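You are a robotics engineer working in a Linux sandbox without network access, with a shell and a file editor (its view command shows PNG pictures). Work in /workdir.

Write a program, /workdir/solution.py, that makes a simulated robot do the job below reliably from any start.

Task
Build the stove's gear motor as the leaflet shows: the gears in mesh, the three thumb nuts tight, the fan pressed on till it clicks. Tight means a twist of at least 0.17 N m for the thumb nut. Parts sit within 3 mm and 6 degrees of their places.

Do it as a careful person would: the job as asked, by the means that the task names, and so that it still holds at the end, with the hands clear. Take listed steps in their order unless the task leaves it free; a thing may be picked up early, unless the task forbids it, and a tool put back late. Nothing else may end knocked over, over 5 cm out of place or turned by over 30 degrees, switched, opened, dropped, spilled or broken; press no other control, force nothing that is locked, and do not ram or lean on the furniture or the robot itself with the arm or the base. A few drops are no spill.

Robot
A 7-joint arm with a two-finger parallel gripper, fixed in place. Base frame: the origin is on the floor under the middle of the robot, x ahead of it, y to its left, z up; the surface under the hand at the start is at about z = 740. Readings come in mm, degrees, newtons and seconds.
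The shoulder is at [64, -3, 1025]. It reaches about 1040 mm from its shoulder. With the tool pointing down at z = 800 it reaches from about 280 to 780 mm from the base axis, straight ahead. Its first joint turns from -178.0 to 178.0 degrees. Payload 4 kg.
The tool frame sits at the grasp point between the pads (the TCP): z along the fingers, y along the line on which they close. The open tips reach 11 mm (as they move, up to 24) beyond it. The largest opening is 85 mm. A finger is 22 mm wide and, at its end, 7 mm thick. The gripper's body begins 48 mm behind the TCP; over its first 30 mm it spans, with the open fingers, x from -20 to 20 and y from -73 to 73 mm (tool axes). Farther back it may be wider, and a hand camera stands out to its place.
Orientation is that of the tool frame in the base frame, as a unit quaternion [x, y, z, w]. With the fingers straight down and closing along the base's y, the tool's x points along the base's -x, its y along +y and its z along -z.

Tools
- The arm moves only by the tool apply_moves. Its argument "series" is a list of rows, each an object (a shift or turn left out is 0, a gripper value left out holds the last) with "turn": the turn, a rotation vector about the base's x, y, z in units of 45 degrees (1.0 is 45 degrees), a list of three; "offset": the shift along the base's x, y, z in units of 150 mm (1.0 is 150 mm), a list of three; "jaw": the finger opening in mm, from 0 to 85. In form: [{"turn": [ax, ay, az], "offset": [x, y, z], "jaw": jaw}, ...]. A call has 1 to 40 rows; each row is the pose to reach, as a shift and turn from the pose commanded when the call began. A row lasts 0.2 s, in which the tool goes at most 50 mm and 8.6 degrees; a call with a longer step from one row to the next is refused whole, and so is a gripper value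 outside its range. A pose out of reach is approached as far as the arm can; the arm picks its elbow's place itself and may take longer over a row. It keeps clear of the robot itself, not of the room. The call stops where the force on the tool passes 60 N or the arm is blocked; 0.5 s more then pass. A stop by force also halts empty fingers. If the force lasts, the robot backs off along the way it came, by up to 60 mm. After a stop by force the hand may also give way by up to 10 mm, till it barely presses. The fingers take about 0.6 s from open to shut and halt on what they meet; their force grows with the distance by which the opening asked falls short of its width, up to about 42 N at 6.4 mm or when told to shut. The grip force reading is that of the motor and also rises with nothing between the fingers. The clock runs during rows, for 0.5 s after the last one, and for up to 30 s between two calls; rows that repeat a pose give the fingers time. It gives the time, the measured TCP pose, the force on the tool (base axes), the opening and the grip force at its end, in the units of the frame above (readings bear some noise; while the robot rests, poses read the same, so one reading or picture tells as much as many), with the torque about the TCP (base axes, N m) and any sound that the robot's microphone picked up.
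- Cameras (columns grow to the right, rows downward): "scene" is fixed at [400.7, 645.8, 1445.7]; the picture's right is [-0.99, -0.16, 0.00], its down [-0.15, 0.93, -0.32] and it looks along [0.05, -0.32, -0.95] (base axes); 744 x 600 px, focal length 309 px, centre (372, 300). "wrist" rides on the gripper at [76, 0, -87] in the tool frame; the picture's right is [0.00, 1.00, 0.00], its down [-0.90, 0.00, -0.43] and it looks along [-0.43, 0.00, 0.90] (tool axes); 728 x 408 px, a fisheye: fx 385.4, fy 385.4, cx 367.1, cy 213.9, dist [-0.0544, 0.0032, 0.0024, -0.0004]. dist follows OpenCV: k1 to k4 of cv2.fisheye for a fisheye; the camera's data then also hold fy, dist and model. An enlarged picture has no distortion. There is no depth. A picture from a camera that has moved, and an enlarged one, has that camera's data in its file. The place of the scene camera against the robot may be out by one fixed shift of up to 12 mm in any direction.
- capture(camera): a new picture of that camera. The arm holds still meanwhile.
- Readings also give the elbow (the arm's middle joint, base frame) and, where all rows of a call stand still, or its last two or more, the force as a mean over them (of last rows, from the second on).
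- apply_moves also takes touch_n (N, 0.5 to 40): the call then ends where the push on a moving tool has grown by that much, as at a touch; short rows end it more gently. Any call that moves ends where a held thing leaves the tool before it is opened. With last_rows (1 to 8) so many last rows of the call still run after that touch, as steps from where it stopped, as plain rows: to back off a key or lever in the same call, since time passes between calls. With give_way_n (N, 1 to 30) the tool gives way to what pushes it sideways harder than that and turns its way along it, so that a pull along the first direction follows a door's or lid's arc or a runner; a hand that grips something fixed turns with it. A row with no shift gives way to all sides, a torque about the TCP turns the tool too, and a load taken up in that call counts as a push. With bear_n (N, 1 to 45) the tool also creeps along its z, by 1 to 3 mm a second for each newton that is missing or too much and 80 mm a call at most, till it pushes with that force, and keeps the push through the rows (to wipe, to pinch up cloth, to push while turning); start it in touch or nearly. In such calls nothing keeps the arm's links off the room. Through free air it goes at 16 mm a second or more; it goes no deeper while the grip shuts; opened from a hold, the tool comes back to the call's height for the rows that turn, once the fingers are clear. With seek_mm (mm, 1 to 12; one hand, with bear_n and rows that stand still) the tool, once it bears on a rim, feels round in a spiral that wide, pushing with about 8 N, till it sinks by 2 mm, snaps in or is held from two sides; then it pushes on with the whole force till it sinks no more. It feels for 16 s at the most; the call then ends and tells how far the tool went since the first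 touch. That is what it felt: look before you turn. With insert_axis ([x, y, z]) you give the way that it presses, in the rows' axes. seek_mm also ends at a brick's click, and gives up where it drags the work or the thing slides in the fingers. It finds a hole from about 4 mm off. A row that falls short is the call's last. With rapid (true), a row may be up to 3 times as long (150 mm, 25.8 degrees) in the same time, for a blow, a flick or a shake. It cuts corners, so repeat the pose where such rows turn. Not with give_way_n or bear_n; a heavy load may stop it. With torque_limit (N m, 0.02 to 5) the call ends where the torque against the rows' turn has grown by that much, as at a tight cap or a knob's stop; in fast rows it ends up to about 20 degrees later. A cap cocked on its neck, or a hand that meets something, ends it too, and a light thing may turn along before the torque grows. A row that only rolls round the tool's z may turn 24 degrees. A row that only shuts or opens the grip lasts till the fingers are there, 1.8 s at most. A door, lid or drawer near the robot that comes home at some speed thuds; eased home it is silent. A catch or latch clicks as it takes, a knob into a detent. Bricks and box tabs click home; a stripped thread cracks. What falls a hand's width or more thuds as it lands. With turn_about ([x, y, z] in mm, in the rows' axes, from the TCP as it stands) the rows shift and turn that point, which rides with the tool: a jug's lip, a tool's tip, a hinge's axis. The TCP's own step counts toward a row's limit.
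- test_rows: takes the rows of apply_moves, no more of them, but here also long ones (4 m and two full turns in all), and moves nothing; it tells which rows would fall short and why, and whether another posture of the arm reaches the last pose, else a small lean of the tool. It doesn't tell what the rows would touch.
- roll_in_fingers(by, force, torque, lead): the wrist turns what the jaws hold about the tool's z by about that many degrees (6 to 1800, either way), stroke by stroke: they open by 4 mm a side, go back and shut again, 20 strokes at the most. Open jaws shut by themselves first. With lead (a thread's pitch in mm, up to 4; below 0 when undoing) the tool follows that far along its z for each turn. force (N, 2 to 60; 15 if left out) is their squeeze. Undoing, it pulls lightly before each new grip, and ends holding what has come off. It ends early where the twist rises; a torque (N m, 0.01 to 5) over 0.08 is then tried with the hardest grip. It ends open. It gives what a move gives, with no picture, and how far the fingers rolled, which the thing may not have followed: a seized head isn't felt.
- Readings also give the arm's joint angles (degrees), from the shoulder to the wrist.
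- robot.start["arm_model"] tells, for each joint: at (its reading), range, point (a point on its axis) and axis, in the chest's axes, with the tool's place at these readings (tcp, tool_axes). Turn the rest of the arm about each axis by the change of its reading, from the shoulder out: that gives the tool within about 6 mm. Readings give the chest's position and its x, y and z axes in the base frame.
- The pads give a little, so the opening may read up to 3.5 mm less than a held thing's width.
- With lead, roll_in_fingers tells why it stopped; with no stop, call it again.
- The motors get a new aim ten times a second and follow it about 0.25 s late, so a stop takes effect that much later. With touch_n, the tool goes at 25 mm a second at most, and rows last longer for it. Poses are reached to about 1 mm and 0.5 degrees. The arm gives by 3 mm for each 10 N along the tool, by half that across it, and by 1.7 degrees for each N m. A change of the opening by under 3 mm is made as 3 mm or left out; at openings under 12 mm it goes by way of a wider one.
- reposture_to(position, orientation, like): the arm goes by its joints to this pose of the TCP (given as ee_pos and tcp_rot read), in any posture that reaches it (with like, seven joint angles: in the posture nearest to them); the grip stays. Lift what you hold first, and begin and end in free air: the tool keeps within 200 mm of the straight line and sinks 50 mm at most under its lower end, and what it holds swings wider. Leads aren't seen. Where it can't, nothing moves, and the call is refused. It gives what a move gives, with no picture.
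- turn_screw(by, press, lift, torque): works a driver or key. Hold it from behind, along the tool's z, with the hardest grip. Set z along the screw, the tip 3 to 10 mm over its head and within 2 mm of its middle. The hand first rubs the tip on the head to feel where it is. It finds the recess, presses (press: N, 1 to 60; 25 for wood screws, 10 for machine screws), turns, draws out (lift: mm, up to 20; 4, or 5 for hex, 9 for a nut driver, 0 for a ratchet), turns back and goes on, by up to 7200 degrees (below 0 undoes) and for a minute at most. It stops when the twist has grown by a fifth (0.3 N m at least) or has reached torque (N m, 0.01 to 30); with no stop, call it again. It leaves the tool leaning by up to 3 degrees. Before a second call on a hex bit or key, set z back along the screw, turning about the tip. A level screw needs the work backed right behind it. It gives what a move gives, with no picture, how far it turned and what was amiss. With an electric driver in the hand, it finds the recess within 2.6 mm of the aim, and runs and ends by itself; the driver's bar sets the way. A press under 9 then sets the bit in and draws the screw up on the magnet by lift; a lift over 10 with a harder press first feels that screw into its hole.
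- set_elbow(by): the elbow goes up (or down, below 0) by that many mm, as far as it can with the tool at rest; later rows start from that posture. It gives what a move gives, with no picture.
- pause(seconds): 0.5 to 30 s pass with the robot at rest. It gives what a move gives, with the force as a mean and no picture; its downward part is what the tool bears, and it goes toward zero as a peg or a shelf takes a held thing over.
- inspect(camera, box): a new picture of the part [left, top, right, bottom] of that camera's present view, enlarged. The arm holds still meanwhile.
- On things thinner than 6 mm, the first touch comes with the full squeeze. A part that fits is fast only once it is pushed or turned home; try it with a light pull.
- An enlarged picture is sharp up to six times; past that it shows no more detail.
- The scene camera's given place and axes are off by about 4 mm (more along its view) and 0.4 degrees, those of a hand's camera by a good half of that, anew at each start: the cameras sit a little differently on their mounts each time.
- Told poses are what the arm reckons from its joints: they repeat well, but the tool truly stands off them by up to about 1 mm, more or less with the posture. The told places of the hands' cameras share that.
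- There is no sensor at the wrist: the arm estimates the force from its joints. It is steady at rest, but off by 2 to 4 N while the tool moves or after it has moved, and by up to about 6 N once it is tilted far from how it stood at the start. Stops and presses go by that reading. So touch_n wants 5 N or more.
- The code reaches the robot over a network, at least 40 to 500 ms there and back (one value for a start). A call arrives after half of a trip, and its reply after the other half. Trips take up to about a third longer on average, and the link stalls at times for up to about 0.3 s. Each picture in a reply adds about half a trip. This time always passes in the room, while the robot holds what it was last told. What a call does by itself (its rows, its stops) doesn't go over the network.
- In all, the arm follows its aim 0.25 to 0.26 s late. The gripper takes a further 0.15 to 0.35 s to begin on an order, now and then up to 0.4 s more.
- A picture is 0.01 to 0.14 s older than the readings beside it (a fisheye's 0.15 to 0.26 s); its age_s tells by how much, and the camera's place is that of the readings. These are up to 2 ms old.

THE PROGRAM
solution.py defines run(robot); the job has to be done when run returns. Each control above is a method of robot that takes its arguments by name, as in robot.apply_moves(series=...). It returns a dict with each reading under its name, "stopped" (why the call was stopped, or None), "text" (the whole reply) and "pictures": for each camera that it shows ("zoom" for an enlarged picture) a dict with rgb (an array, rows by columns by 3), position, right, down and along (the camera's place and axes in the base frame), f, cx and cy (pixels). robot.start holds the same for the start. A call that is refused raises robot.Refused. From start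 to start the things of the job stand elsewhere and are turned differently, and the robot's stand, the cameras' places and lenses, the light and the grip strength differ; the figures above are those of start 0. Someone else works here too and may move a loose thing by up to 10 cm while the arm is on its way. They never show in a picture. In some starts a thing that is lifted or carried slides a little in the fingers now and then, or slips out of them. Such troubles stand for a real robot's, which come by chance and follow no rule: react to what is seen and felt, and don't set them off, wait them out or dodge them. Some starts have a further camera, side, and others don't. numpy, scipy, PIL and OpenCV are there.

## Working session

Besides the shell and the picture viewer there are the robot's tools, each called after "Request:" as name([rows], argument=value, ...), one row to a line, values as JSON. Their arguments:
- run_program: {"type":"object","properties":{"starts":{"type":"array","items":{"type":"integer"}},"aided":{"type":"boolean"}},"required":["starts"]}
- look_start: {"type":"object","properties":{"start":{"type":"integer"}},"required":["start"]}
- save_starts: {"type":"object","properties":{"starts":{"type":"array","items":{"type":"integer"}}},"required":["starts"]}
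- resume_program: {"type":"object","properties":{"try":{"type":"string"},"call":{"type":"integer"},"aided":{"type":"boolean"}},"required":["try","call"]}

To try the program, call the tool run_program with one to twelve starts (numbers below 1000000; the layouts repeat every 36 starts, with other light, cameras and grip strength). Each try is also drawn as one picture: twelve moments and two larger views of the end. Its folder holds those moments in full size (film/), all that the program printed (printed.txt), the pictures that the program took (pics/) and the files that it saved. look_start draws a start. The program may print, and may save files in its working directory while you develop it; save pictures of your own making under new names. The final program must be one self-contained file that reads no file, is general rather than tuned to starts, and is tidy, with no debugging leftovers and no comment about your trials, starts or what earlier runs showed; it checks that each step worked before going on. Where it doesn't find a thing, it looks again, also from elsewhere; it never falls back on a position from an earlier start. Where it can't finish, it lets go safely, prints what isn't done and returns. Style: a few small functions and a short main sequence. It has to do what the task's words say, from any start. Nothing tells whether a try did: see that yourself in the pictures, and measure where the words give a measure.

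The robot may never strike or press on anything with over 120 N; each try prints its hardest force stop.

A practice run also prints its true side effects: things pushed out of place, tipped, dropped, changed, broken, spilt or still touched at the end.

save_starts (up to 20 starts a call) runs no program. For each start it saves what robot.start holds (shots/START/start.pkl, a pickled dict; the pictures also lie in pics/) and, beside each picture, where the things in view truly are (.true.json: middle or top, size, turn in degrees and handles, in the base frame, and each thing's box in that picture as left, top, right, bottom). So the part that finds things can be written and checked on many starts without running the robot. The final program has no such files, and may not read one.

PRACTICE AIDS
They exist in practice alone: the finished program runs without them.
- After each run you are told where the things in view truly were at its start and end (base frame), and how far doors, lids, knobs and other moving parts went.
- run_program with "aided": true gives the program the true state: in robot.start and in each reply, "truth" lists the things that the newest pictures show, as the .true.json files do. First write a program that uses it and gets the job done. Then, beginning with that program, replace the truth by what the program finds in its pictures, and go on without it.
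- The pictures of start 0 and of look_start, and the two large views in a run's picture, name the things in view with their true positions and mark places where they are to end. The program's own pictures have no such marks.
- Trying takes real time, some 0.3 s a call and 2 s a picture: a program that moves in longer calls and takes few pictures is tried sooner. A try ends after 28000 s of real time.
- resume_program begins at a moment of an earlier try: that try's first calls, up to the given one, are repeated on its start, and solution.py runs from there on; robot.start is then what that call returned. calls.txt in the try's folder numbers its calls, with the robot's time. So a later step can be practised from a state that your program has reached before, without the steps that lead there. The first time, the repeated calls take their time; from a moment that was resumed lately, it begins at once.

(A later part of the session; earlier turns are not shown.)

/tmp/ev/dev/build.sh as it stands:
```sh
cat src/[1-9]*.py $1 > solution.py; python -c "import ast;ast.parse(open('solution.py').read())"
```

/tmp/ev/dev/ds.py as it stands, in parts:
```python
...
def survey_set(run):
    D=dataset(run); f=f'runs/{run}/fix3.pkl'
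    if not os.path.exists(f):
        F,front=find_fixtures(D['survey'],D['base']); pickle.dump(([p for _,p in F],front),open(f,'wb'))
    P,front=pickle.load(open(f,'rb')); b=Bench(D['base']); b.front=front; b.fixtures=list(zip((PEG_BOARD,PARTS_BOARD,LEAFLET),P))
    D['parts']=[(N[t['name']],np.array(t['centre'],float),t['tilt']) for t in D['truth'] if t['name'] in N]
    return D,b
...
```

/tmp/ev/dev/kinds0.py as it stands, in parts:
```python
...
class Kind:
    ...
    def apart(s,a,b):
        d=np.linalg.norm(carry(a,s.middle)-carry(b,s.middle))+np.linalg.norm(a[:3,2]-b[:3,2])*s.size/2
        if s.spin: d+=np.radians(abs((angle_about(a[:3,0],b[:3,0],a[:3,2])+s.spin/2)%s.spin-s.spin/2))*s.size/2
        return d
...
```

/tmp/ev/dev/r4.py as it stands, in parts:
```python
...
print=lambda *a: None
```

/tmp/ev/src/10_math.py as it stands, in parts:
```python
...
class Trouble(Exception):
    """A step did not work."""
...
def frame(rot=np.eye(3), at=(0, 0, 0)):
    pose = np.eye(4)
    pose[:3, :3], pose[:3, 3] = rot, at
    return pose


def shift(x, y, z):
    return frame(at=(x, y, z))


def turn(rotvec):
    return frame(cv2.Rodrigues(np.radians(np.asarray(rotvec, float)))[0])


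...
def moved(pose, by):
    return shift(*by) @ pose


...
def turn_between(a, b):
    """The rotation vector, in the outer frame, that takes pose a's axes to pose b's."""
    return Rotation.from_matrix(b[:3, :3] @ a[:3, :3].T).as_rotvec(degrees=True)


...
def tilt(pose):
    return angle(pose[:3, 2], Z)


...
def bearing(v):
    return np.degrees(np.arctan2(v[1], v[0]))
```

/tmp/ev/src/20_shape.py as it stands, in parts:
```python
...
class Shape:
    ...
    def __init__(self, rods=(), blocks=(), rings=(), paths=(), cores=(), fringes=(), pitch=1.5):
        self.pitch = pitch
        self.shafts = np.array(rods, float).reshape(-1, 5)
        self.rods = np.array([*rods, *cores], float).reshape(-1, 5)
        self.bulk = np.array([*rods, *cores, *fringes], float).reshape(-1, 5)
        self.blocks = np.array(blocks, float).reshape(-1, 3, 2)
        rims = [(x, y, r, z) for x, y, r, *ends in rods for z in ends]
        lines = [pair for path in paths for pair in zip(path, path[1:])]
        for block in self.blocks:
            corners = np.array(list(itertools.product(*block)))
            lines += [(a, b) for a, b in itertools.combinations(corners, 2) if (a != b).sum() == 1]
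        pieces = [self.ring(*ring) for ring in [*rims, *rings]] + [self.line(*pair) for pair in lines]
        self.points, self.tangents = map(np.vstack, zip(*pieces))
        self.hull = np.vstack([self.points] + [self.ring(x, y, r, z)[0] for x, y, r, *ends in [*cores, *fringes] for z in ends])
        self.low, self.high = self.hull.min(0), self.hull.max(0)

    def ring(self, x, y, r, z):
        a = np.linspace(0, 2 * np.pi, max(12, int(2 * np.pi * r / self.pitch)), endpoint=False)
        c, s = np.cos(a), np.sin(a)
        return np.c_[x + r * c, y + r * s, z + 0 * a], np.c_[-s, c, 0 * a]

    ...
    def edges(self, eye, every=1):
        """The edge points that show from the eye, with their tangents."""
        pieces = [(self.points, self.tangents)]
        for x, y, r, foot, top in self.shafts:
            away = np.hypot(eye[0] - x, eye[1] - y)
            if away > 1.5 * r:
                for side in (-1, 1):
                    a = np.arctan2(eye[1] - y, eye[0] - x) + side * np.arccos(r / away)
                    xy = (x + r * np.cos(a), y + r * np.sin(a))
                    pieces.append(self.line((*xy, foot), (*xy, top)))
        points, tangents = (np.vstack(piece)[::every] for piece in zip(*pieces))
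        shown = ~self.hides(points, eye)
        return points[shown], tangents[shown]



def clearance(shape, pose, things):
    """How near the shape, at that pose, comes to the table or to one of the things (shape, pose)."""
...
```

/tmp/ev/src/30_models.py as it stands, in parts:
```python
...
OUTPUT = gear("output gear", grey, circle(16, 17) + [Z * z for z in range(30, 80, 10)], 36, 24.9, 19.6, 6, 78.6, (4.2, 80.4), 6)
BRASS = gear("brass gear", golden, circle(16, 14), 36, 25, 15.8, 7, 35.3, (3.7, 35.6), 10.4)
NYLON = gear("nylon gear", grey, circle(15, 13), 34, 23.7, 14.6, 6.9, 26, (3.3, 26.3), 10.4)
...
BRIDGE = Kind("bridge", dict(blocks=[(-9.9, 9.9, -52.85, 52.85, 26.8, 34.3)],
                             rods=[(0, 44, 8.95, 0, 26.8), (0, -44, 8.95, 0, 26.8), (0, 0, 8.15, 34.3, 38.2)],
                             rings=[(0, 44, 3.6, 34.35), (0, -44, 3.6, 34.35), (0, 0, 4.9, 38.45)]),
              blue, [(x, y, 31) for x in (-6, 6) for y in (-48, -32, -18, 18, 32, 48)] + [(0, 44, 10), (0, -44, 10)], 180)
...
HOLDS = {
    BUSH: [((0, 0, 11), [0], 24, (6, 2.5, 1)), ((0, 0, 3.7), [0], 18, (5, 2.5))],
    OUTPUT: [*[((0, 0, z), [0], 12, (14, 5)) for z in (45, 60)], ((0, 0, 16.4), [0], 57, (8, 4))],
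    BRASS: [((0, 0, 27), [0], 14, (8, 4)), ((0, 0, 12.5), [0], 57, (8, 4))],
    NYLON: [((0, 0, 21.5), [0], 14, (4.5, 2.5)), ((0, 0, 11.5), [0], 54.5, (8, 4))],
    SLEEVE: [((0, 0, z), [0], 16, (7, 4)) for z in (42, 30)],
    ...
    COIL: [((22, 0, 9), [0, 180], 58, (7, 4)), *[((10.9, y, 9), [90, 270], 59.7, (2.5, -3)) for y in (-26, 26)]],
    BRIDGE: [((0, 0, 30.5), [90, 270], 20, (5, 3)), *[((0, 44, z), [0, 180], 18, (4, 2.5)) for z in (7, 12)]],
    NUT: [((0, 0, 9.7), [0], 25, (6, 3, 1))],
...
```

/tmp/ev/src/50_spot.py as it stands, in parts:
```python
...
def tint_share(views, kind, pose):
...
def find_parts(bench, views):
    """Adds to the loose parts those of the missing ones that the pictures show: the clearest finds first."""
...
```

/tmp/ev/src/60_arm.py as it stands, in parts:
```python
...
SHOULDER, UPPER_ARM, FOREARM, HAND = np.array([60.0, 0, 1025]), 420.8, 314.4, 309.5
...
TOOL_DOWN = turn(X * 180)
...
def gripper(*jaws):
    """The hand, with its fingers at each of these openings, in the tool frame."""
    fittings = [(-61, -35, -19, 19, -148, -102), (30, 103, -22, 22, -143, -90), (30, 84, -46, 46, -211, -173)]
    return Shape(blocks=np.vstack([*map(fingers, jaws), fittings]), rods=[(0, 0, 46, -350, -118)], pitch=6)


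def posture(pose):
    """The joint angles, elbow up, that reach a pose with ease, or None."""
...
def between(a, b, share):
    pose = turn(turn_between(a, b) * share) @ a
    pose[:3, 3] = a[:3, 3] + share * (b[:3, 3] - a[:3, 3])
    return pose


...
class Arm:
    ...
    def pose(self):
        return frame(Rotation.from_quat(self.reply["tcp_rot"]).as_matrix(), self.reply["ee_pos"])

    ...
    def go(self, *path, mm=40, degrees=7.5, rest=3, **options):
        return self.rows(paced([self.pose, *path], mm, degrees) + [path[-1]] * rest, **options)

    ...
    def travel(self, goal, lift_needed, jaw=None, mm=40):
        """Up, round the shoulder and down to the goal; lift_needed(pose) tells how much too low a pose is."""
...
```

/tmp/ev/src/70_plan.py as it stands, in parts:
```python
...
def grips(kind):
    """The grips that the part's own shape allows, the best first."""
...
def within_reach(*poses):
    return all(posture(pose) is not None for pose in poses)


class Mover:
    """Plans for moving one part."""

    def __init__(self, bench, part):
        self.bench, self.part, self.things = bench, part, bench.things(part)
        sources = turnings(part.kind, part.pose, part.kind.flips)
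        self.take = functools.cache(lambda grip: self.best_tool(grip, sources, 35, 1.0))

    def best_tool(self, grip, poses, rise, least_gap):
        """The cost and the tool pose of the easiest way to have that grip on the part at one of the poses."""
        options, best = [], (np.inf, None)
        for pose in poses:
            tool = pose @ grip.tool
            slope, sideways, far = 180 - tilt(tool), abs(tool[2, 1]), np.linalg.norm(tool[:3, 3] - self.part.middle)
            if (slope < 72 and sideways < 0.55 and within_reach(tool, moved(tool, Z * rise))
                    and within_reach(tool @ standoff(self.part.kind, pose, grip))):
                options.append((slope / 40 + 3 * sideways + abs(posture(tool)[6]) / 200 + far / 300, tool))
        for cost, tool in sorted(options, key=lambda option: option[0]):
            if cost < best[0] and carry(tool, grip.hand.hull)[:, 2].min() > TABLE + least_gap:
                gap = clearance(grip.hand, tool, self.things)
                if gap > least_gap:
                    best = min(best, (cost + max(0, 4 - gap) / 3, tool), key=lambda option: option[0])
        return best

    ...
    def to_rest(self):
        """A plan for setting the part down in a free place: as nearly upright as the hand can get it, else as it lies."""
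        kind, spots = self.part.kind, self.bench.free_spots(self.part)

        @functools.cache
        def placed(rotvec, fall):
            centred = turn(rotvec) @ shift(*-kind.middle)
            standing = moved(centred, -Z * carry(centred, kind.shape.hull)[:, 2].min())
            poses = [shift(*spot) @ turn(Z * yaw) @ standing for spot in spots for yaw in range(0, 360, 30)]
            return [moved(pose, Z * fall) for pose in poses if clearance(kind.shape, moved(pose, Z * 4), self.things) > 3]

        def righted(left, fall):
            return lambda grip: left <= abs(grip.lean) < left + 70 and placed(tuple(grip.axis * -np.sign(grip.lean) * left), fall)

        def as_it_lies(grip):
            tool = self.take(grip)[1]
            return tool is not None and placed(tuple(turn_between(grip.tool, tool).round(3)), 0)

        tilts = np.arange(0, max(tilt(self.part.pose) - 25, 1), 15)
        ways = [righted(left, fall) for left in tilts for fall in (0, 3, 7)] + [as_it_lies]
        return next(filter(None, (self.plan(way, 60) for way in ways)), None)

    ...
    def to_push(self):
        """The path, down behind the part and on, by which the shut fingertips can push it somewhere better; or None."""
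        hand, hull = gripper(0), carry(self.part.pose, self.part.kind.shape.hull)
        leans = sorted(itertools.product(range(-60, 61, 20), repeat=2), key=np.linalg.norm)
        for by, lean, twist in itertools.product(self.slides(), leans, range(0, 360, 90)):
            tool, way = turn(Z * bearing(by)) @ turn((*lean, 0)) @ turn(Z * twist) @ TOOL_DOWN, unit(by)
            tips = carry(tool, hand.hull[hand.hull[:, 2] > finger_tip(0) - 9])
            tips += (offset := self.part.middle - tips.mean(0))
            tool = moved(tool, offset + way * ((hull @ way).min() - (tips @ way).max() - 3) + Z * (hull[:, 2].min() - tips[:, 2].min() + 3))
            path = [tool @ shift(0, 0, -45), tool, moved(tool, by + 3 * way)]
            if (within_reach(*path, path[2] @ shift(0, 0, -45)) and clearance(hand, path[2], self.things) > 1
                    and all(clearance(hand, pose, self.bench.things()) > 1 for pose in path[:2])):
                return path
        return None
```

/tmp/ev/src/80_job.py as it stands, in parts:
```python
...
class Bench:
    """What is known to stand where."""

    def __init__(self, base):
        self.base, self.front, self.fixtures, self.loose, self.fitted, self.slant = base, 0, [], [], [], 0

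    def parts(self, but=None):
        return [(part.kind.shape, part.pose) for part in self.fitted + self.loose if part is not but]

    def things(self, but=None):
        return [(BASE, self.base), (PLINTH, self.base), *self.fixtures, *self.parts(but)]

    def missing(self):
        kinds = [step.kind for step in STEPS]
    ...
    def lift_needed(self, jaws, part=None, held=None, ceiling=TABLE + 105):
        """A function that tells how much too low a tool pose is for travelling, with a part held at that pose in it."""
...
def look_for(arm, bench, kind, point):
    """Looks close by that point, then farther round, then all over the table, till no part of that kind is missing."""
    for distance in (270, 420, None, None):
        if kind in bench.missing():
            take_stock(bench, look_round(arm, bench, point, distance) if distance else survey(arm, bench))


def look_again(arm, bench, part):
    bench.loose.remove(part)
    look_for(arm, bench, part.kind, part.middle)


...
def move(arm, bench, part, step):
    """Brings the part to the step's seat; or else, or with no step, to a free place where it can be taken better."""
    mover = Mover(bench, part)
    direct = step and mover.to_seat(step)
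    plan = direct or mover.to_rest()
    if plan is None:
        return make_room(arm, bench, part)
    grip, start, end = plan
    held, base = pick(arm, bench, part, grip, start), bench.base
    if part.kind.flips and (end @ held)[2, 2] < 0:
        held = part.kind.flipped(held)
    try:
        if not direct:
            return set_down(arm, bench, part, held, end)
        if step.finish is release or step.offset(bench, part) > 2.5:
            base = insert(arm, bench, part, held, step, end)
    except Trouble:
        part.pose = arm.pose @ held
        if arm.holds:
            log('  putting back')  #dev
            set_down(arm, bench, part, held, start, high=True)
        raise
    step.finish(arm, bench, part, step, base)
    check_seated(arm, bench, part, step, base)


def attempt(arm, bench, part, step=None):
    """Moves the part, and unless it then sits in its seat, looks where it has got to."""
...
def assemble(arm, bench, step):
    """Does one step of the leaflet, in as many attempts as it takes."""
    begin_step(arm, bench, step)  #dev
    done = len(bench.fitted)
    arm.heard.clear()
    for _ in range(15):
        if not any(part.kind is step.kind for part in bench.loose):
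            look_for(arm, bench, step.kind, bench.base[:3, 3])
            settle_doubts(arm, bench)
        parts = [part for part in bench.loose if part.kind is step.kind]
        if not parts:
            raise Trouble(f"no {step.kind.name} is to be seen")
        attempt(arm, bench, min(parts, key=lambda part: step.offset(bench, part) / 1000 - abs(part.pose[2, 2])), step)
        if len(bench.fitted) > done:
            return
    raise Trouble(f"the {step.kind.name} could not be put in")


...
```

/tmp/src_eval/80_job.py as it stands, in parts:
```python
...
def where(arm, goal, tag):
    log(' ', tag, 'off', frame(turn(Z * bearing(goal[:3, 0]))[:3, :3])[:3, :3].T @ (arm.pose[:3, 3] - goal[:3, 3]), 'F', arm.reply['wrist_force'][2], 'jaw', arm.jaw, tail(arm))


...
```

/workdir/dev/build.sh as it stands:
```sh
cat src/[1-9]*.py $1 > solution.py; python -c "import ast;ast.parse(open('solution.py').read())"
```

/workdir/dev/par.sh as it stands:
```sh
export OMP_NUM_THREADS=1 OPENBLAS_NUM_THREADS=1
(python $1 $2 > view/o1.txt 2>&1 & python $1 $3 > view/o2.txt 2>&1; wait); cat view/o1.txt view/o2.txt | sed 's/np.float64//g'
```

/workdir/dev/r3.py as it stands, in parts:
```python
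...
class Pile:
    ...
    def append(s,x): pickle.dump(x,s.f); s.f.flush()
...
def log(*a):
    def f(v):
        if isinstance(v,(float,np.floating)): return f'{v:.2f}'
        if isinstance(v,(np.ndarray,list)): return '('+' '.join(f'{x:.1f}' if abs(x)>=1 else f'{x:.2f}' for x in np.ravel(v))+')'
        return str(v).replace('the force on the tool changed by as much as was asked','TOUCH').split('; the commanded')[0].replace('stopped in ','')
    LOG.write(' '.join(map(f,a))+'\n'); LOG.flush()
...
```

```bash
cd /workdir; grep -A2 "pick bridge grip (0.00 44\|pick bridge .*tilt [6-9][0-9]\.\|pick bridge .*tilt 1[0-9][0-9]\." runs/0*/log.txt | cut -c1-190 | grep -v "027_start95" | head -50; echo; grep -h -A1 " set down" runs/02[0-9]*/log.txt | grep -v "^--" | paste - - | awk '{print $3,$4,$5,"tilt",$7,"off",$9,"|",$(NF-11),$(NF-12),$(NF-5),$NF}' | awk '$5>3 || $7<-1.5' | head -60
```

```text
runs/021_start46/log.txt:pick bridge grip (0.00 44.0 12.0) -75.00 share (0.84 0.85 0.85 0.88) moved 0.94 tilt 87.47 z 748.83
runs/021_start46/log.txt- set down (580.9 49.0 762.1) tilt 15.40 off 1.28 None
runs/021_start46/log.txt- found bridge 0.86 at (583.2 50.6 749.6) tilt 88.41 [err 0 -0 -0 t88]
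runs/021_start46/log.txt:pick bridge grip (0.00 44.0 7.0) -60.00 share (0.87 0.87 0.88 0.84) moved 0.69 tilt 88.37 z 749.28
runs/021_start46/log.txt- set down (580.5 49.7 763.8) tilt 0.57 off -2.89 row 9: TOUCH
runs/021_start46/log.txt- found bridge 0.87 at (577.9 56.7 749.7) tilt 88.34 [err -0 -0 -0 t88]
runs/021_start46/log.txt:pick bridge grip (0.00 44.0 7.0) -60.00 share (0.87 0.88 0.86 0.87) moved 0.59 tilt 88.35 z 749.26
runs/021_start46/log.txt- set down (581.5 49.0 763.7) tilt 0.25 off -2.69 None
runs/021_start46/log.txt- found bridge 0.86 at (577.4 52.5 749.6) tilt 87.61 [err 0 1 -0 t88]
runs/021_start46/log.txt:pick bridge grip (0.00 44.0 7.0) -60.00 share (0.85 0.85 0.87 0.86) moved 0.85 tilt 87.73 z 749.04
runs/021_start46/log.txt- set down (581.5 49.1 763.4) tilt 0.07 off -2.89 None
runs/021_start46/log.txt- found bridge 0.87 at (579.3 50.9 749.6) tilt 88.32 [err 0 -0 -0 t88]
runs/021_start46/log.txt:pick bridge grip (0.00 44.0 7.0) -60.00 share (0.87 0.86 0.88 0.86) moved 0.80 tilt 88.33 z 749.20
runs/021_start46/log.txt- set down (580.4 50.0 763.3) tilt 0.30 off -2.99 None
runs/021_start46/log.txt- found bridge 0.87 at (576.5 57.2 749.9) tilt 87.94 [err 1 0 -0 t88]
runs/021_start46/log.txt:pick bridge grip (0.00 44.0 7.0) -60.00 share (0.86 0.86 0.89 0.87) moved 0.75 tilt 87.97 z 749.03
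runs/021_start46/log.txt- set down (580.8 48.9 763.3) tilt 0.10 off -2.99 None
runs/021_start46/log.txt- found bridge 0.87 at (579.2 52.4 749.6) tilt 88.22 [err 0 0 -0 t88]
runs/021_start46/log.txt:pick bridge grip (0.00 44.0 7.0) -60.00 share (0.88 0.87 0.84 0.90) moved 0.76 tilt 88.27 z 749.07
runs/021_start46/log.txt- set down (580.6 49.6 763.2) tilt 0.49 off -2.99 None
runs/021_start46/log.txt- found bridge 0.87 at (576.0 57.9 749.6) tilt 88.36 [err 0 -0 -0 t88]
runs/021_start46/log.txt:pick bridge grip (0.00 44.0 7.0) -60.00 share (0.88 0.87 0.88 0.87) moved 0.64 tilt 88.37 z 749.25
runs/021_start46/log.txt- set down (580.9 49.2 763.9) tilt 0.52 off -2.89 None
runs/021_start46/log.txt- found bridge 0.90 at (581.3 52.6 759.2) tilt 0.00 [err 0 -0 0 t0]
--
runs/021_start56/log.txt:pick bridge grip (0.00 44.0 7.0) -60.00 share (0.14 0.82 0.89 0.86) moved 0.43 tilt 84.04 z 768.70
runs/021_start56/log.txt-TROUBLE the bridge is not where it was jaw 25.60 at (639.6 144.7 828.0) t 873.50
runs/021_start56/log.txt- found bridge 0.86 at (606.5 157.8 761.5) tilt 87.83 [err 1 -0 -0 t88]
runs/021_start56/log.txt:pick bridge grip (0.00 44.0 7.0) -60.00 share (0.88 0.84 0.86 0.87) moved 0.65 tilt 88.05 z 760.77
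runs/021_start56/log.txt- set down (624.1 162.3 775.5) tilt 0.23 off -3.19 None
runs/021_start56/log.txt- found bridge 0.90 at (618.6 168.2 771.2) tilt 0.00 [err 1 0 0 t0]
--
runs/021_start64/log.txt:pick bridge grip (0.00 44.0 12.0) -75.00 share (0.82 0.87 0.91 0.85) moved 0.61 tilt 87.92 z 749.17
runs/021_start64/log.txt- set down (555.8 -116.5 782.0) tilt 14.73 off 9.07 row 5: TOUCH
runs/021_start64/log.txt- found bridge 0.86 at (564.2 -140.8 761.3) tilt 87.96 [err 0 0 -1 t88]
runs/021_start64/log.txt:pick bridge grip (0.00 44.0 7.0) -60.00 share (0.86 0.87 0.82 0.87) moved 0.46 tilt 88.06 z 760.84
runs/021_start64/log.txt- set down (575.6 -136.3 774.8) tilt 0.17 off -3.49 None
runs/021_start64/log.txt- found bridge 0.88 at (574.9 -133.9 771.2) tilt 0.00 [err -0 0 0 t0]
--

(346.8 -486.6 750.4) tilt 30.38 off 1.11 | 0.72 nut 0.00 t0]
(163.3 607.9 789.3) tilt 30.21 off -0.27 | 0.83 gear 29.03 t29]
(354.4 262.0 753.3) tilt 104.71 off -0.17 | 0.65 bush 90.48 t90]
(354.9 261.8 747.4) tilt 0.36 off -2.80 | 0.77 bush 0.00 t0]
(580.9 49.0 762.1) tilt 15.40 off 1.28 | 0.86 bridge 88.41 t88]
(580.5 49.7 763.8) tilt 0.57 off -2.89 | 0.87 bridge 88.34 t88]
(581.5 49.0 763.7) tilt 0.25 off -2.69 | 0.86 bridge 87.61 t88]
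(581.5 49.1 763.4) tilt 0.07 off -2.89 | 0.87 bridge 88.32 t88]
(580.4 50.0 763.3) tilt 0.30 off -2.99 | 0.87 bridge 87.94 t88]
(580.8 48.9 763.3) tilt 0.10 off -2.99 | 0.87 bridge 88.22 t88]
(580.6 49.6 763.2) tilt 0.49 off -2.99 | 0.87 bridge 88.36 t88]
(580.9 49.2 763.9) tilt 0.52 off -2.89 | 0.90 bridge 0.00 t0]
(219.7 337.3 766.6) tilt 14.81 off 0.55 | 0.89 sleeve 0.00 t180]
(624.1 162.3 775.5) tilt 0.23 off -3.19 | 0.90 bridge 0.00 t0]
(555.8 -116.5 782.0) tilt 14.73 off 9.07 | 0.86 bridge 87.96 t88]
(575.6 -136.3 774.8) tilt 0.17 off -3.49 | 0.88 bridge 0.00 t0]
(665.0 -78.2 747.5) tilt 0.78 off -2.80 | 0.84 bush 0.00 t0]
(220.3 340.6 766.6) tilt 14.59 off 0.05 | 0.90 sleeve 0.00 t180]
(545.7 13.9 750.0) tilt 15.13 off 1.20 | 0.75 nut 4.41 t0]
(530.6 27.3 755.1) tilt 75.12 off -4.25 | 0.76 nut 90.30 t90]
(559.3 71.2 749.4) tilt 15.05 off 0.79 | 0.74 nut 0.00 t0]
(347.6 -486.0 749.4) tilt 29.77 off -0.59 | 0.75 nut 0.00 t0]
(396.8 190.1 769.1) tilt 59.71 off -0.15 | 0.81 gear 0.00 t0]
(552.2 403.0 766.7) tilt 14.92 off 0.22 | 0.91 sleeve 0.00 t0]
(488.8 169.8 748.1) tilt 0.77 off -6.58 | 0.86 bush 0.00 t0]
(390.7 524.6 760.2) tilt 89.49 off 0.35 | 0.88 sleeve 90.50 t90]
(404.6 255.3 767.3) tilt 14.57 off 0.91 | 0.91 sleeve 0.00 t180]
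(475.3 479.5 766.0) tilt 44.90 off -0.33 | 0.85 gear 0.00 t0]
(488.6 466.7 767.1) tilt 15.39 off 1.12 | 0.90 sleeve 0.00 t0]
(404.0 155.5 748.5) tilt 89.81 off 0.42 | 0.86 sleeve 89.99 t90]
(396.2 431.4 791.5) tilt 59.66 off 1.31 | 0.71 gear 110.66 t111]
(148.7 437.5 766.0) tilt 44.61 off -2.96 | 0.76 gear 0.00 t0]
(446.3 510.2 766.5) tilt 15.01 off 0.32 | 0.82 sleeve 0.00 t90]
(517.5 184.2 762.8) tilt 0.07 off -3.39 | 0.85 bridge 87.25 t88]
(517.2 183.4 763.2) tilt 0.15 off -3.49 | 0.85 bridge 88.00 t88]
(517.8 182.5 762.5) tilt 0.34 off -3.39 | 0.86 bridge 87.41 t88]
(517.4 183.0 762.3) tilt 0.36 off -3.69 | 0.86 bridge 87.93 t88]
(517.9 184.0 762.8) tilt 0.39 off -3.29 | 0.87 bridge 87.94 t88]
(517.4 184.0 762.8) tilt 0.18 off -3.49 | 0.87 bridge 0.00 t0]
(439.8 460.6 762.1) tilt 29.69 off -0.04 | 0.85 gear 0.00 t0]
(552.9 205.3 748.2) tilt 89.71 off 0.19 | 0.86 sleeve 90.07 t90]
(312.6 502.6 845.7) tilt 74.71 off 1.38 | 0.80 plate 170.78 t0]
(312.6 502.5 807.5) tilt 90.26 off 0.83 | 0.84 plate 167.78 t0]
(312.6 501.7 798.0) tilt 44.10 off -0.50 | 0.75 plate 146.98 t0]
(255.7 530.5 787.4) tilt 29.43 off -0.76 | 0.79 plate 168.58 t0]
(269.3 517.1 804.8) tilt 59.37 off -0.11 | 0.84 plate 178.68 t0]
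(241.8 515.7 797.9) tilt 44.50 off 0.57 | 0.81 plate 9.21 t0]
(327.3 487.4 792.3) tilt 15.18 off -0.33 | 0.56 rotor 88.83 t90]
```

```bash
cd /workdir; cat > /tmp/t.py <<'E'
exec(open('dev/ds.py').read())
def DEBUG(spot,part,th): print(spot,th,part and (part.kind.name,round(part.share,2),round(part.weight,1),round(part.fit.crosswise,2),round(tint_share(part.views,part.kind,part.pose),2),round(tilt(part.pose)),part.pose[:3,3]))
D,b=survey_set('017_start65'); find_parts(b,D['survey'])
print([(k.name,c,t) for k,c,t in D['parts'] if k in (OUTPUT,BRASS,NYLON)])
E
python /tmp/t.py | sed 's/np.float64//g'; cat /tmp/ev/view/o?.txt | grep -c .;  cat /tmp/ev/view/o?.txt | grep "MISS\|FALSE" | cut -c1-200
```

```text
[449.97 176.08 756.  ] False ('coil', (0.78), (13.2), (0.75), np.float32(0.76), 8, array([455.09, 199.09, 742.53]))
[240.87 396.89 756.  ] False ('brass gear', (0.82), (11.2), (0.81), np.float32(0.48), 0, array([251.67, 367.21, 740.  ]))
[272.28 713.64 756.  ] False ('output gear', (0.58), (6.1), (0.48), np.float32(0.6), 111, array([242.74, 695.67, 773.99]))
[352.86 678.21 756.  ] False ('rotor', (0.78), (10.2), (0.76), np.float32(0.67), 0, array([351.49, 677.75, 740.  ]))
[585.54 -27.7  756.  ] False ('fan', (0.76), (9.1), (0.75), np.float32(0.95), 0, array([586.64, -17.45, 740.  ]))
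[311.74 563.7  756.  ] False ('bush', (0.8), (6.5), (0.78), np.float32(0.89), 0, array([310.19, 563.88, 740.  ]))
[230.99 415.28 756.  ] False ('output gear', (0.65), (7.8), (0.6), np.float32(0.48), 0, array([251.82, 367.47, 740.  ]))
[221.11 433.68 756.  ] False ('sleeve', (0.83), (6.6), (0.69), np.float32(0.98), 90, array([241.29, 399.83, 747.35]))
[301.71 429.36 756.  ] False ('sleeve', (0.86), (7.6), (0.85), np.float32(0.88), 0, array([295.59, 435.09, 740.  ]))
[554.86 430.54 756.  ] False ('nylon gear', (0.83), (11.0), (0.82), np.float32(0.97), 0, array([573.9 , 444.19, 740.  ]))
[766.59   6.07 756.  ] False ('nut', (0.77), (5.8), (0.73), np.float32(0.97), 0, array([766.45,   7.12, 740.  ]))
[744.14 198.43 756.  ] False ('top plate', (0.83), (18.3), (0.81), np.float32(0.98), 0, array([667.51, 254.66, 764.  ]))
[187.22 493.11 756.  ] False ('sleeve', (0.91), (7.5), (0.88), np.float32(0.98), 0, array([186.06, 493.02, 752.  ]))
[782.24 106.47 756.  ] False ('nut', (0.74), (5.5), (0.68), np.float32(0.82), 0, array([781.82, 106.19, 752.  ]))
[318.53 265.29 756.  ] False ('bridge', (0.85), (12.4), (0.83), np.float32(0.98), 0, array([321.53, 273.55, 740.  ]))
[396.44 399.57 756.  ] False None
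[423.28 372.68 756.  ] False None
[722.79  47.13 756.  ] False ('nut', (0.74), (5.4), (0.71), np.float32(0.96), 0, array([729.66,  41.85, 752.  ]))
[('output gear', array([276., 716., 759.]), 111), ('brass gear', array([252., 369., 758.]), 0), ('nylon gear', array([575., 445., 753.]), 0)]
34
011_start27 15 169s sp [41, 26] MISS sleeve t64 FALSE sleeve 0.64 t86 near sleeve 6 low:nut 0.61/0.58/0.4 low:bush 0.57/0.54/0.8 rej:sleeve 0.50/0.32 rej:nylon gear 0.54/0.36 rej:sleeve 0.57/0.48
017_start65 15 69s sp [18, 0] MISS output gear t111 FALSE output gear 0.65 t0 near brass gear 22 rej:output gear 0.58/0.48
011_start22 15 131s sp [33, 0] FALSE bush 0.78 t0 near rotor 69 low:brass gear 0.87/0.86/0.2 rej:nylon gear 0.49/0.47
020_start65 15 118s sp [45, 0] MISS output gear t111 FALSE output gear 0.64 t0 near brass gear 22 rej:output gear 0.59/0.50 rej:output gear 0.60/0.51 rej:output gear 0.52/0.46
```

```bash
cd /workdir; python - <<'E'
p='src/20_shape.py'; s=open(p).read()
s=s.replace('''        self.hull = np.vstack([self.points] + [self.ring(x, y, r, z)[0] for x, y, r, *ends in [*cores, *fringes] for z in ends])
''','''        self.hull = np.vstack([self.points, self.bulk[:, [0, 1, 3]], self.bulk[:, [0, 1, 4]],
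                               *[self.ring(x, y, r, z)[0] for x, y, r, *ends in [*cores, *fringes] for z in ends]])
''')
s=s.replace("        return points[shown], tangents[shown]\n\n\n\ndef clearance","        return points[shown], tangents[shown]\n\n\ndef clearance")
open(p,'w').write(s)
p='src/30_models.py'; s=open(p).read()
s=s.replace("*[((0, 44, z), [0, 180], 18, (4, 2.5)) for z in (7, 12)]]","*[((0, 44, z), [0, 180], 18, (4, 2)) for z in (10.5, 7)]]")
open(p,'w').write(s)
p='src/70_plan.py'; s=open(p).read()
s=s.replace('''        tilts = np.arange(0, max(tilt(self.part.pose) - 25, 1), 15)
        ways = [righted(left, fall) for left in tilts for fall in (0, 3, 7)] + [as_it_lies]
''','''        tilts = [0] + [left for left in (7.5, *range(15, 180, 15)) if left < tilt(self.part.pose) - 25]
        ways = [righted(*way) for way in sorted(itertools.product(tilts, (0, 3, 7)), key=lambda way: way[0] + 4 * way[1])] + [as_it_lies]
''')
s=s.replace('''            if (within_reach(*path, path[2] @ shift(0, 0, -45)) and clearance(hand, path[2], self.things) > 1
                    and all(clearance(hand, pose, self.bench.things()) > 1 for pose in path[:2])):
''','''            if (within_reach(*path, path[2] @ shift(0, 0, -45))
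                    and all(clearance(hand, pose, self.bench.things()) > 1 for pose in path[:2])
                    and all(clearance(hand, between(*path[1:], share), self.things) > 1.5 for share in np.linspace(1, 0, 10))):
''')
s=s.replace('''                options.append((slope / 40 + 3 * sideways + abs(posture(tool)[6]) / 200 + far / 300, tool))
''','''                stale = sum(max(0, 2 - np.abs(tool - tried)[:3].sum(0) @ (0, 1, 1, 0.04)) for tried in self.bench.tried)
                options.append((slope / 40 + 3 * sideways + abs(posture(tool)[6]) / 200 + far / 300 + stale, tool))
''')
open(p,'w').write(s)
p='src/80_job.py'; s=open(p).read()
s=s.replace('''    """What is known to stand where."""

    def __init__(self, base):
        self.base, self.front, self.fixtures, self.loose, self.fitted, self.slant = base, 0, [], [], [], 0
''','''    """What is known to stand where, and the tool poses at which the present step has reached for a part."""

    def __init__(self, base):
        self.base, self.front, self.slant = base, 0, 0
        self.fixtures, self.loose, self.fitted, self.tried = [], [], [], []
''')
s=s.replace('''    grip, start, end = plan
''','''    grip, start, end = plan
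    bench.tried.append(start)
''')
s=s.replace('''    arm.heard.clear()
''','''    arm.heard.clear()
    bench.tried.clear()
''')
open(p,'w').write(s)
E
cat dev/t30.py; cat /tmp/ev/view/o?.txt | grep -c .
```

```text
"Monte Carlo: can a fallen part be brought to its seat?"
exec(open('dev/ds.py').read())
rng=np.random.default_rng(int(sys.argv[1])); COUNT=int(sys.argv[2]); ONLY=sys.argv[3].split(',') if len(sys.argv)>3 else None
COM={BUSH:(0,0,8.3),OUTPUT:(0,0,24),BRASS:(0,0,13),NYLON:(0,0,11),SLEEVE:(0,0,25),TOP:(62,0,4),ROTOR:(0,0,38),COIL:(15,0,9),BRIDGE:(0,0,25),NUT:(0,0,8.4),FAN:(0,0,8)}
def settle(kind,rot):
    H=kind.shape.hull-COM[kind]
    for it in range(700):
        P=H@rot.T; w=np.exp(-(P[:,2]-P[:,2].min())/0.05); c=(P*w[:,None]).sum(0)/w.sum()
        rot=turn(unit(np.cross(c*(1,1,0),Z))*min(0.4,np.hypot(*c[:2])*0.1))[:3,:3]@rot
    return rot
def put(b,part,rot,xy):
    k=part.kind; p=frame(rot)@shift(*-k.middle); p=moved(p,np.r_[xy,-carry(p,k.shape.hull)[:,2].min()])
    for level in (TABLE,BOARD,PLATE):
        q=moved(p,Z*level)
        if clearance(k.shape,moved(q,Z*0.6),b.things(part))>0.1:
            return q if level==TABLE or min(s.distance(carry(inverse(pp),[np.r_[xy,level-1]])).min() for s,pp in b.things(part))<0 else None
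runs=[f for f in sorted(glob.glob('runs/02[01]_*/states.pkl'))]
res={}
for n in range(COUNT):
    f=runs[rng.integers(len(runs))]; S=pickle.load(open(f,'rb'))
    c=[i for i in range(len(S)) if not ONLY or STEPS[i].kind.name.split()[0] in ONLY]
    if not c: continue
    i=c[rng.integers(len(c))]; b=bench_of(S[i]); st=STEPS[i]; k=st.kind
    ps=[p for p in b.loose if p.kind is k]
    if not ps: continue
    part=ps[0]; rot=settle(k,Rotation.random(random_state=int(rng.integers(1e9))).as_matrix()); q=None
    for _ in range(30):
        q=put(b,part,rot,part.middle[:2]+rng.normal(0,55,2))
        if q is not None: break
    if q is None: continue
    part.pose=q; hist=[]; t0=time.time(); ok='LOOP'; first=q
    for _ in range(6):
        m=Mover(b,part); hist.append(f'{tilt(part.pose):.0f}')
        if m.to_seat(st): ok='ok'; break
        pl=m.to_rest()
        if not pl: ok='NONE'; break
        g,s,e=pl; held=inverse(s)@part.pose; new=e@held
        if k.flips and (e@inverse(g.tool))[2,2]*new[2,2]<0: new=k.flipped(new)
        hist.append(f'[{g.lean:.0f},{g.cant},{g.width:.0f}>{tilt(new):.0f}]')
        rot=settle(k,new[:3,:3]); p=frame(rot)@shift(*-k.middle); xy=carry(new,k.middle)[:2]
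        lv=BOARD if carry(new,k.shape.hull)[:,2].min()>BOARD-1 else TABLE
        part.pose=moved(p,np.r_[xy,lv-carry(p,k.shape.hull)[:,2].min()])
    res.setdefault(k.name,[]).append(ok=='ok')
    if ok!='ok' or len(hist)>5:
        print(ok,f.split('/')[1],i,k.name,'r',int(np.linalg.norm((part.middle-SHOULDER)[:2])),'at',carry(inverse(b.base),part.middle).round(),' '.join(hist),f'{time.time()-t0:.0f}s',flush=True)
        pickle.dump((f,i,first,part.pose),open('/tmp/fail.pile','ab'))
print({k:f'{sum(v)}/{len(v)}' for k,v in res.items()})
35
```

```bash
cd /workdir; python - <<'E'
p='src/70_plan.py'; s=open(p).read()
s=s.replace('''                stale = sum(max(0, 2 - np.abs(tool - tried)[:3].sum(0) @ (0, 1, 1, 0.04)) for tried in self.bench.tried)
''','''                stale = 2 * sum(likeness(tool, tried) for tried in self.bench.tried)
''')
s=s.replace('''class Mover:''','''def likeness(a, b):
    """1 for the same pose, fading to 0 as they get 40 mm or 90 degrees apart."""
    return max(0, 1 - np.linalg.norm(a[:3, 3] - b[:3, 3]) / 40 - np.linalg.norm(turn_between(a, b)) / 90)


class Mover:''')
open(p,'w').write(s)
E
cat > dev/r5.py <<'E'

# bridge righting practice: right it, knock it over, again
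def assemble(arm,bench,step):
    rng=np.random.default_rng()
    for n in range(9):
        part=next((p for p in bench.loose if p.kind is BRIDGE),None)
        if part is None: look_for(arm,bench,BRIDGE,bench.base[:3,3]); continue
        if tilt(part.pose)<10:
            for sgn in rng.permutation([1,-1]):
                c=part.middle; way=part.pose[:3,0]*sgn; tool=frame((turn(Z*bearing(c-SHOULDER))@TOOL_DOWN)[:3,:3],c-way*30+Z*(8+24))
                if clearance(BRIDGE.shape,moved(part.pose,way*32+Z*3),bench.things(part))>1 and clearance(gripper(0),tool,bench.things())>1: break
            arm.travel(moved(tool,Z*40),bench.lift_needed((arm.jaw,0)),0); arm.go(tool,mm=6,touch_n=9); arm.go(moved(tool,way*24),mm=3,touch_n=9); arm.go(moved(arm.pose,Z*40),mm=10)
            log('KNOCK'); look_again(arm,bench,part); part=next((p for p in bench.loose if p.kind is BRIDGE),None)
        if part and tilt(part.pose)>10: bench.tried.clear(); attempt(arm,bench,part)
    raise Trouble('end of practice')
def clear_site(*a): pass
print=lambda *a: None
E
cat dev/r3.py dev/r5.py > /tmp/tail.py; sh dev/build.sh /tmp/tail.py; sed 's/^    if ok!=.ok. or len(hist)>5:/    if 1:/' dev/t30.py > /tmp/t30v.py; timeout 500 python /tmp/t30v.py 1 24 bridge; cat /tmp/ev/view/o?.txt | grep -c .
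```

```text
ok 021_start46 10 bridge r 483 at [ 120. -144.   -5.] 88 [-98,10,19>30] 88 [-68,0,18>8] 0 18s
ok 021_start64 10 bridge r 435 at [260. -64.   7.] 88 [-68,0,18>7] 0 4s
ok 020_start63 10 bridge r 368 at [-220. -164.   -5.] 180 [120,0,20>60] 0 10s
ok 020_start48 10 bridge r 487 at [ 160. -164.   -5.] 88 [-75,0,18>8] 0 3s
ok 021_start67 10 bridge r 603 at [440. -44.   7.] 180 [-128,0,18>60] 88 [-68,0,18>8] 0 25s
ok 020_start48 10 bridge r 487 at [ 160. -164.   -4.] 180 [128,0,20>60] 0 11s
ok 020_start63 10 bridge r 454 at [-400. -164.   -5.] 180 [-128,0,18>60] 88 [-68,0,18>8] 0 14s
ok 020_start63 10 bridge r 471 at [-307.  -87.   41.] 90 1s
ok 020_start71 10 bridge r 374 at [  60. -164.   -5.] 88 [-68,-10,19>0] 0 2s
ok 020_start65 10 bridge r 404 at [  -0. -164.   -5.] 180 [112,0,18>60] 88 [-68,0,18>7] 0 17s
ok 021_start64 10 bridge r 392 at [  40. -164.   -5.] 88 [-82,0,18>15] 0 5s
ok 021_start64 10 bridge r 435 at [260. -64.   7.] 88 [-68,0,18>7] 0 4s
ok 021_start62 10 bridge r 366 at [ -60. -166.   -5.] 88 [-82,10,19>15] 0 3s
NONE 020_start51 10 bridge r 916 at [627. 100. -14.] 88 13s
ok 021_start57 10 bridge r 482 at [-180.   16.    7.] 88 [-68,0,18>8] 0 9s
NONE 020_start51 10 bridge r 897 at [626.  69. -14.] 88 13s
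ok 020_start55 10 bridge r 363 at [ 140. -144.   -5.] 88 [-68,0,18>8] 0 5s
ok 021_start64 10 bridge r 636 at [-200.  -44.    7.] 180 [-128,0,18>60] 88 [-68,0,18>7] 0 17s
ok 020_start63 10 bridge r 389 at [-280. -164.   -5.] 180 [-128,0,18>60] 88 [-68,0,18>8] 0 16s
ok 020_start65 10 bridge r 430 at [ 120. -144.   -5.] 88 [-68,0,18>8] 0 5s
ok 020_start71 10 bridge r 428 at [ 180. -164.   -5.] 88 [-68,0,18>8] 0 6s
ok 021_start64 10 bridge r 365 at [ 100. -164.   -5.] 180 [-128,0,18>60] 88 [-75,0,18>8] 0 16s
ok 020_start55 10 bridge r 303 at [  79. -178.   -5.] 0 0s
ok 020_start55 10 bridge r 363 at [ 140. -144.   -5.] 88 [-68,0,18>8] 0 4s
{'bridge': '22/24'}
38
```

```bash
cd /workdir; python - <<'E'
p='dev/r5.py'; s=open(p).read()
s=s.replace("        if part and tilt(part.pose)>10: bench.tried.clear(); attempt(arm,bench,part)","""        z=(10.5,11)[n%2]; HOLDS[BRIDGE][1]=((0,44,z),[0,180],18,(4,2)); grips.cache_clear()
        if part and tilt(part.pose)>10: bench.tried.clear(); attempt(arm,bench,part)""")
open(p,'w').write(s)
E
cat dev/r3.py dev/r5.py > /tmp/tail.py; sh dev/build.sh /tmp/tail.py
```

```text
(no output)
```

Request:
run_program(starts=[46,64,10,28], aided=true)

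```text
start 46: the program ran to its end; ended at 875 s after 352 calls; force stops 0; side effects: none; picture: runs/029_start46/film.png
truly, at the start (base frame, mm): flanged bush middle [146.0, 494.0, 747.0], turned 102.0 degrees; output gear middle [387.0, 281.0, 781.0], turned -65.0 degrees; brass gear middle [470.0, 495.0, 770.0], turned 62.0 degrees; nylon gear middle [483.0, 209.0, 753.0], turned -4.0 degrees; spacer sleeve middle [178.0, 438.0, 765.0], turned 63.0 degrees; spacer sleeve middle [409.0, 176.0, 765.0], turned 126.0 degrees; spacer sleeve middle [326.0, 493.0, 777.0], turned 45.0 degrees; motor rotor middle [233.0, 337.0, 780.0], turned 118.0 degrees; top plate middle [857.0, 161.0, 775.0], turned -54.0 degrees; motor coil middle [617.0, 116.0, 758.0], turned -104.0 degrees; bearing bridge middle [834.0, -122.0, 750.0], turned -90.0 degrees; thumb nut middle [640.0, -63.0, 747.0], turned 161.0 degrees; thumb nut middle [826.0, 48.0, 759.0], turned -177.0 degrees; thumb nut middle [708.0, 131.0, 759.0], turned -131.0 degrees; cooling fan middle [921.0, -24.0, 757.0], turned -174.0 degrees; peg board middle [362.0, 473.0, 761.0], turned -39.0 degrees
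truly, at the end (base frame, mm): flanged bush middle [146.0, 494.0, 747.0], turned 102.0 degrees; output gear middle [387.0, 281.0, 781.0], turned -65.0 degrees; brass gear middle [470.0, 495.0, 770.0], turned 62.0 degrees; nylon gear middle [483.0, 209.0, 753.0], turned -4.0 degrees; spacer sleeve middle [178.0, 438.0, 765.0], turned 63.0 degrees; spacer sleeve middle [409.0, 176.0, 765.0], turned 126.0 degrees; spacer sleeve middle [326.0, 493.0, 777.0], turned 45.0 degrees; motor rotor middle [233.0, 337.0, 780.0], turned 118.0 degrees; top plate middle [857.0, 161.0, 775.0], turned -54.0 degrees; motor coil middle [617.0, 116.0, 758.0], turned -104.0 degrees; bearing bridge middle [619.0, 10.0, 750.0], turned 105.0 degrees; thumb nut middle [640.0, -63.0, 747.0], turned 161.0 degrees; thumb nut middle [826.0, 48.0, 759.0], turned -177.0 degrees; thumb nut middle [708.0, 131.0, 759.0], turned -131.0 degrees; cooling fan middle [922.0, -24.0, 757.0], turned -175.0 degrees; parts board middle [817.0, 94.0, 752.0], turned -54.0 degrees

start 64: the program ran to its end; ended at 639 s after 282 calls; force stops 0; side effects: none; picture: runs/029_start64/film.png
truly, at the start (base frame, mm): flanged bush middle [544.0, 482.0, 759.0], turned 141.0 degrees; output gear middle [415.0, 575.0, 781.0], turned -94.0 degrees; brass gear middle [680.0, 551.0, 758.0], turned -121.0 degrees; nylon gear middle [352.0, 315.0, 753.0], turned 68.0 degrees; spacer sleeve middle [385.0, 475.0, 765.0], turned 90.0 degrees; spacer sleeve middle [513.0, 553.0, 777.0], turned -130.0 degrees; spacer sleeve middle [420.0, 656.0, 765.0], turned -55.0 degrees; motor rotor middle [701.0, 221.0, 780.0], turned -65.0 degrees; top plate middle [620.0, -41.0, 775.0], turned -85.0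 degrees; motor coil middle [649.0, 140.0, 764.0], turned 25.0 degrees; bearing bridge middle [378.0, -64.0, 750.0], turned 2.0 degrees; thumb nut middle [371.0, 65.0, 747.0], turned 37.0 degrees; thumb nut middle [498.0, -98.0, 759.0], turned 127.0 degrees; thumb nut middle [401.0, -269.0, 747.0], turned 163.0 degrees; cooling fan middle [441.0, -163.0, 762.0], turned 110.0 degrees
truly, at the end (base frame, mm): flanged bush middle [544.0, 482.0, 759.0], turned 141.0 degrees; output gear middle [415.0, 575.0, 781.0], turned -94.0 degrees; brass gear middle [680.0, 551.0, 758.0], turned -121.0 degrees; nylon gear middle [352.0, 315.0, 753.0], turned 68.0 degrees; spacer sleeve middle [385.0, 475.0, 765.0], turned 90.0 degrees; spacer sleeve middle [513.0, 553.0, 777.0], turned -130.0 degrees; spacer sleeve middle [420.0, 656.0, 765.0], turned -55.0 degrees; motor rotor middle [701.0, 221.0, 780.0], turned -65.0 degrees; top plate middle [620.0, -41.0, 775.0], turned -85.0 degrees; motor coil middle [649.0, 140.0, 764.0], turned 25.0 degrees; bearing bridge middle [405.0, 229.0, 759.0], turned 126.0 degrees; thumb nut middle [371.0, 65.0, 747.0], turned 37.0 degrees; thumb nut middle [498.0, -98.0, 759.0], turned 127.0 degrees; thumb nut middle [401.0, -269.0, 747.0], turned 163.0 degrees; cooling fan middle [441.0, -163.0, 762.0], turned 110.0 degrees; peg board middle [525.0, 482.0, 761.0], turned -92.0 degrees

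start 10: the program ran to its end; ended at 1529 s after 716 calls; force stops 0; side effects: gm bridge on the floor; picture: runs/029_start10/film.png
truly, at the start (base frame, mm): flanged bush middle [146.0, 494.0, 747.0], turned 102.0 degrees; output gear middle [387.0, 281.0, 781.0], turned -65.0 degrees; brass gear middle [470.0, 495.0, 770.0], turned 62.0 degrees; nylon gear middle [483.0, 209.0, 753.0], turned -4.0 degrees; spacer sleeve middle [178.0, 438.0, 765.0], turned 63.0 degrees; spacer sleeve middle [409.0, 176.0, 765.0], turned 126.0 degrees; spacer sleeve middle [326.0, 493.0, 777.0], turned 45.0 degrees; motor rotor middle [233.0, 337.0, 780.0], turned 118.0 degrees; top plate middle [857.0, 161.0, 775.0], turned -54.0 degrees; motor coil middle [617.0, 116.0, 758.0], turned -104.0 degrees; bearing bridge middle [834.0, -122.0, 750.0], turned -90.0 degrees; thumb nut middle [640.0, -63.0, 747.0], turned 161.0 degrees; thumb nut middle [826.0, 48.0, 759.0], turned -177.0 degrees; thumb nut middle [708.0, 131.0, 759.0], turned -131.0 degrees; cooling fan middle [921.0, -24.0, 757.0], turned -174.0 degrees; peg board middle [362.0, 473.0, 761.0], turned -39.0 degrees
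truly, at the end (base frame, mm): flanged bush middle [146.0, 494.0, 747.0], turned 102.0 degrees; output gear middle [387.0, 281.0, 781.0], turned -65.0 degrees; brass gear middle [470.0, 495.0, 770.0], turned 62.0 degrees; nylon gear middle [483.0, 209.0, 753.0], turned -4.0 degrees; spacer sleeve middle [178.0, 438.0, 765.0], turned 63.0 degrees; spacer sleeve middle [409.0, 176.0, 765.0], turned 126.0 degrees; spacer sleeve middle [326.0, 493.0, 777.0], turned 45.0 degrees; motor rotor middle [233.0, 337.0, 780.0], turned 118.0 degrees; top plate middle [857.0, 161.0, 775.0], turned -54.0 degrees; motor coil middle [617.0, 116.0, 758.0], turned -104.0 degrees; thumb nut middle [639.0, -62.0, 747.0], turned 158.0 degrees; thumb nut middle [826.0, 48.0, 759.0], turned -177.0 degrees; thumb nut middle [708.0, 131.0, 759.0], turned -131.0 degrees; cooling fan middle [921.0, -24.0, 757.0], turned -174.0 degrees; peg board middle [362.0, 473.0, 761.0], turned -39.0 degrees; gear motor leaflet middle [674.0, 556.0, 873.0], turned -44.0 degrees

start 28: the program ran to its end; ended at 1087 s after 454 calls; force stops 0; side effects: none; picture: runs/029_start28/film.png
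truly, at the start (base frame, mm): flanged bush middle [544.0, 482.0, 759.0], turned 141.0 degrees; output gear middle [415.0, 575.0, 781.0], turned -94.0 degrees; brass gear middle [680.0, 551.0, 758.0], turned -121.0 degrees; nylon gear middle [352.0, 315.0, 753.0], turned 68.0 degrees; spacer sleeve middle [385.0, 475.0, 765.0], turned 90.0 degrees; spacer sleeve middle [513.0, 553.0, 777.0], turned -130.0 degrees; spacer sleeve middle [420.0, 656.0, 765.0], turned -55.0 degrees; motor rotor middle [701.0, 221.0, 780.0], turned -65.0 degrees; top plate middle [620.0, -41.0, 775.0], turned -85.0 degrees; motor coil middle [649.0, 140.0, 764.0], turned 25.0 degrees; bearing bridge middle [378.0, -64.0, 750.0], turned 2.0 degrees; thumb nut middle [371.0, 65.0, 747.0], turned 37.0 degrees; thumb nut middle [498.0, -98.0, 759.0], turned 127.0 degrees; thumb nut middle [401.0, -269.0, 747.0], turned 163.0 degrees; cooling fan middle [441.0, -163.0, 762.0], turned 110.0 degrees; peg board middle [525.0, 482.0, 761.0], turned -92.0 degrees
truly, at the end (base frame, mm): flanged bush middle [544.0, 482.0, 759.0], turned 141.0 degrees; output gear middle [415.0, 575.0, 781.0], turned -94.0 degrees; brass gear middle [680.0, 551.0, 758.0], turned -121.0 degrees; nylon gear middle [352.0, 315.0, 753.0], turned 68.0 degrees; spacer sleeve middle [385.0, 475.0, 765.0], turned 90.0 degrees; spacer sleeve middle [513.0, 553.0, 777.0], turned -130.0 degrees; spacer sleeve middle [420.0, 656.0, 765.0], turned -55.0 degrees; motor rotor middle [701.0, 221.0, 780.0], turned -65.0 degrees; top plate middle [620.0, -41.0, 775.0], turned -85.0 degrees; motor coil middle [649.0, 140.0, 764.0], turned 25.0 degrees; bearing bridge middle [505.0, -83.0, 762.0], turned -53.0 degrees; thumb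 nut middle [371.0, 65.0, 747.0], turned 37.0 degrees; thumb nut middle [498.0, -98.0, 759.0], turned 128.0 degrees; thumb nut middle [401.0, -269.0, 747.0], turned 163.0 degrees; cooling fan middle [455.0, -176.0, 762.0], turned 105.0 degrees; parts board middle [551.0, -78.0, 752.0], turned -85.0 degrees
```

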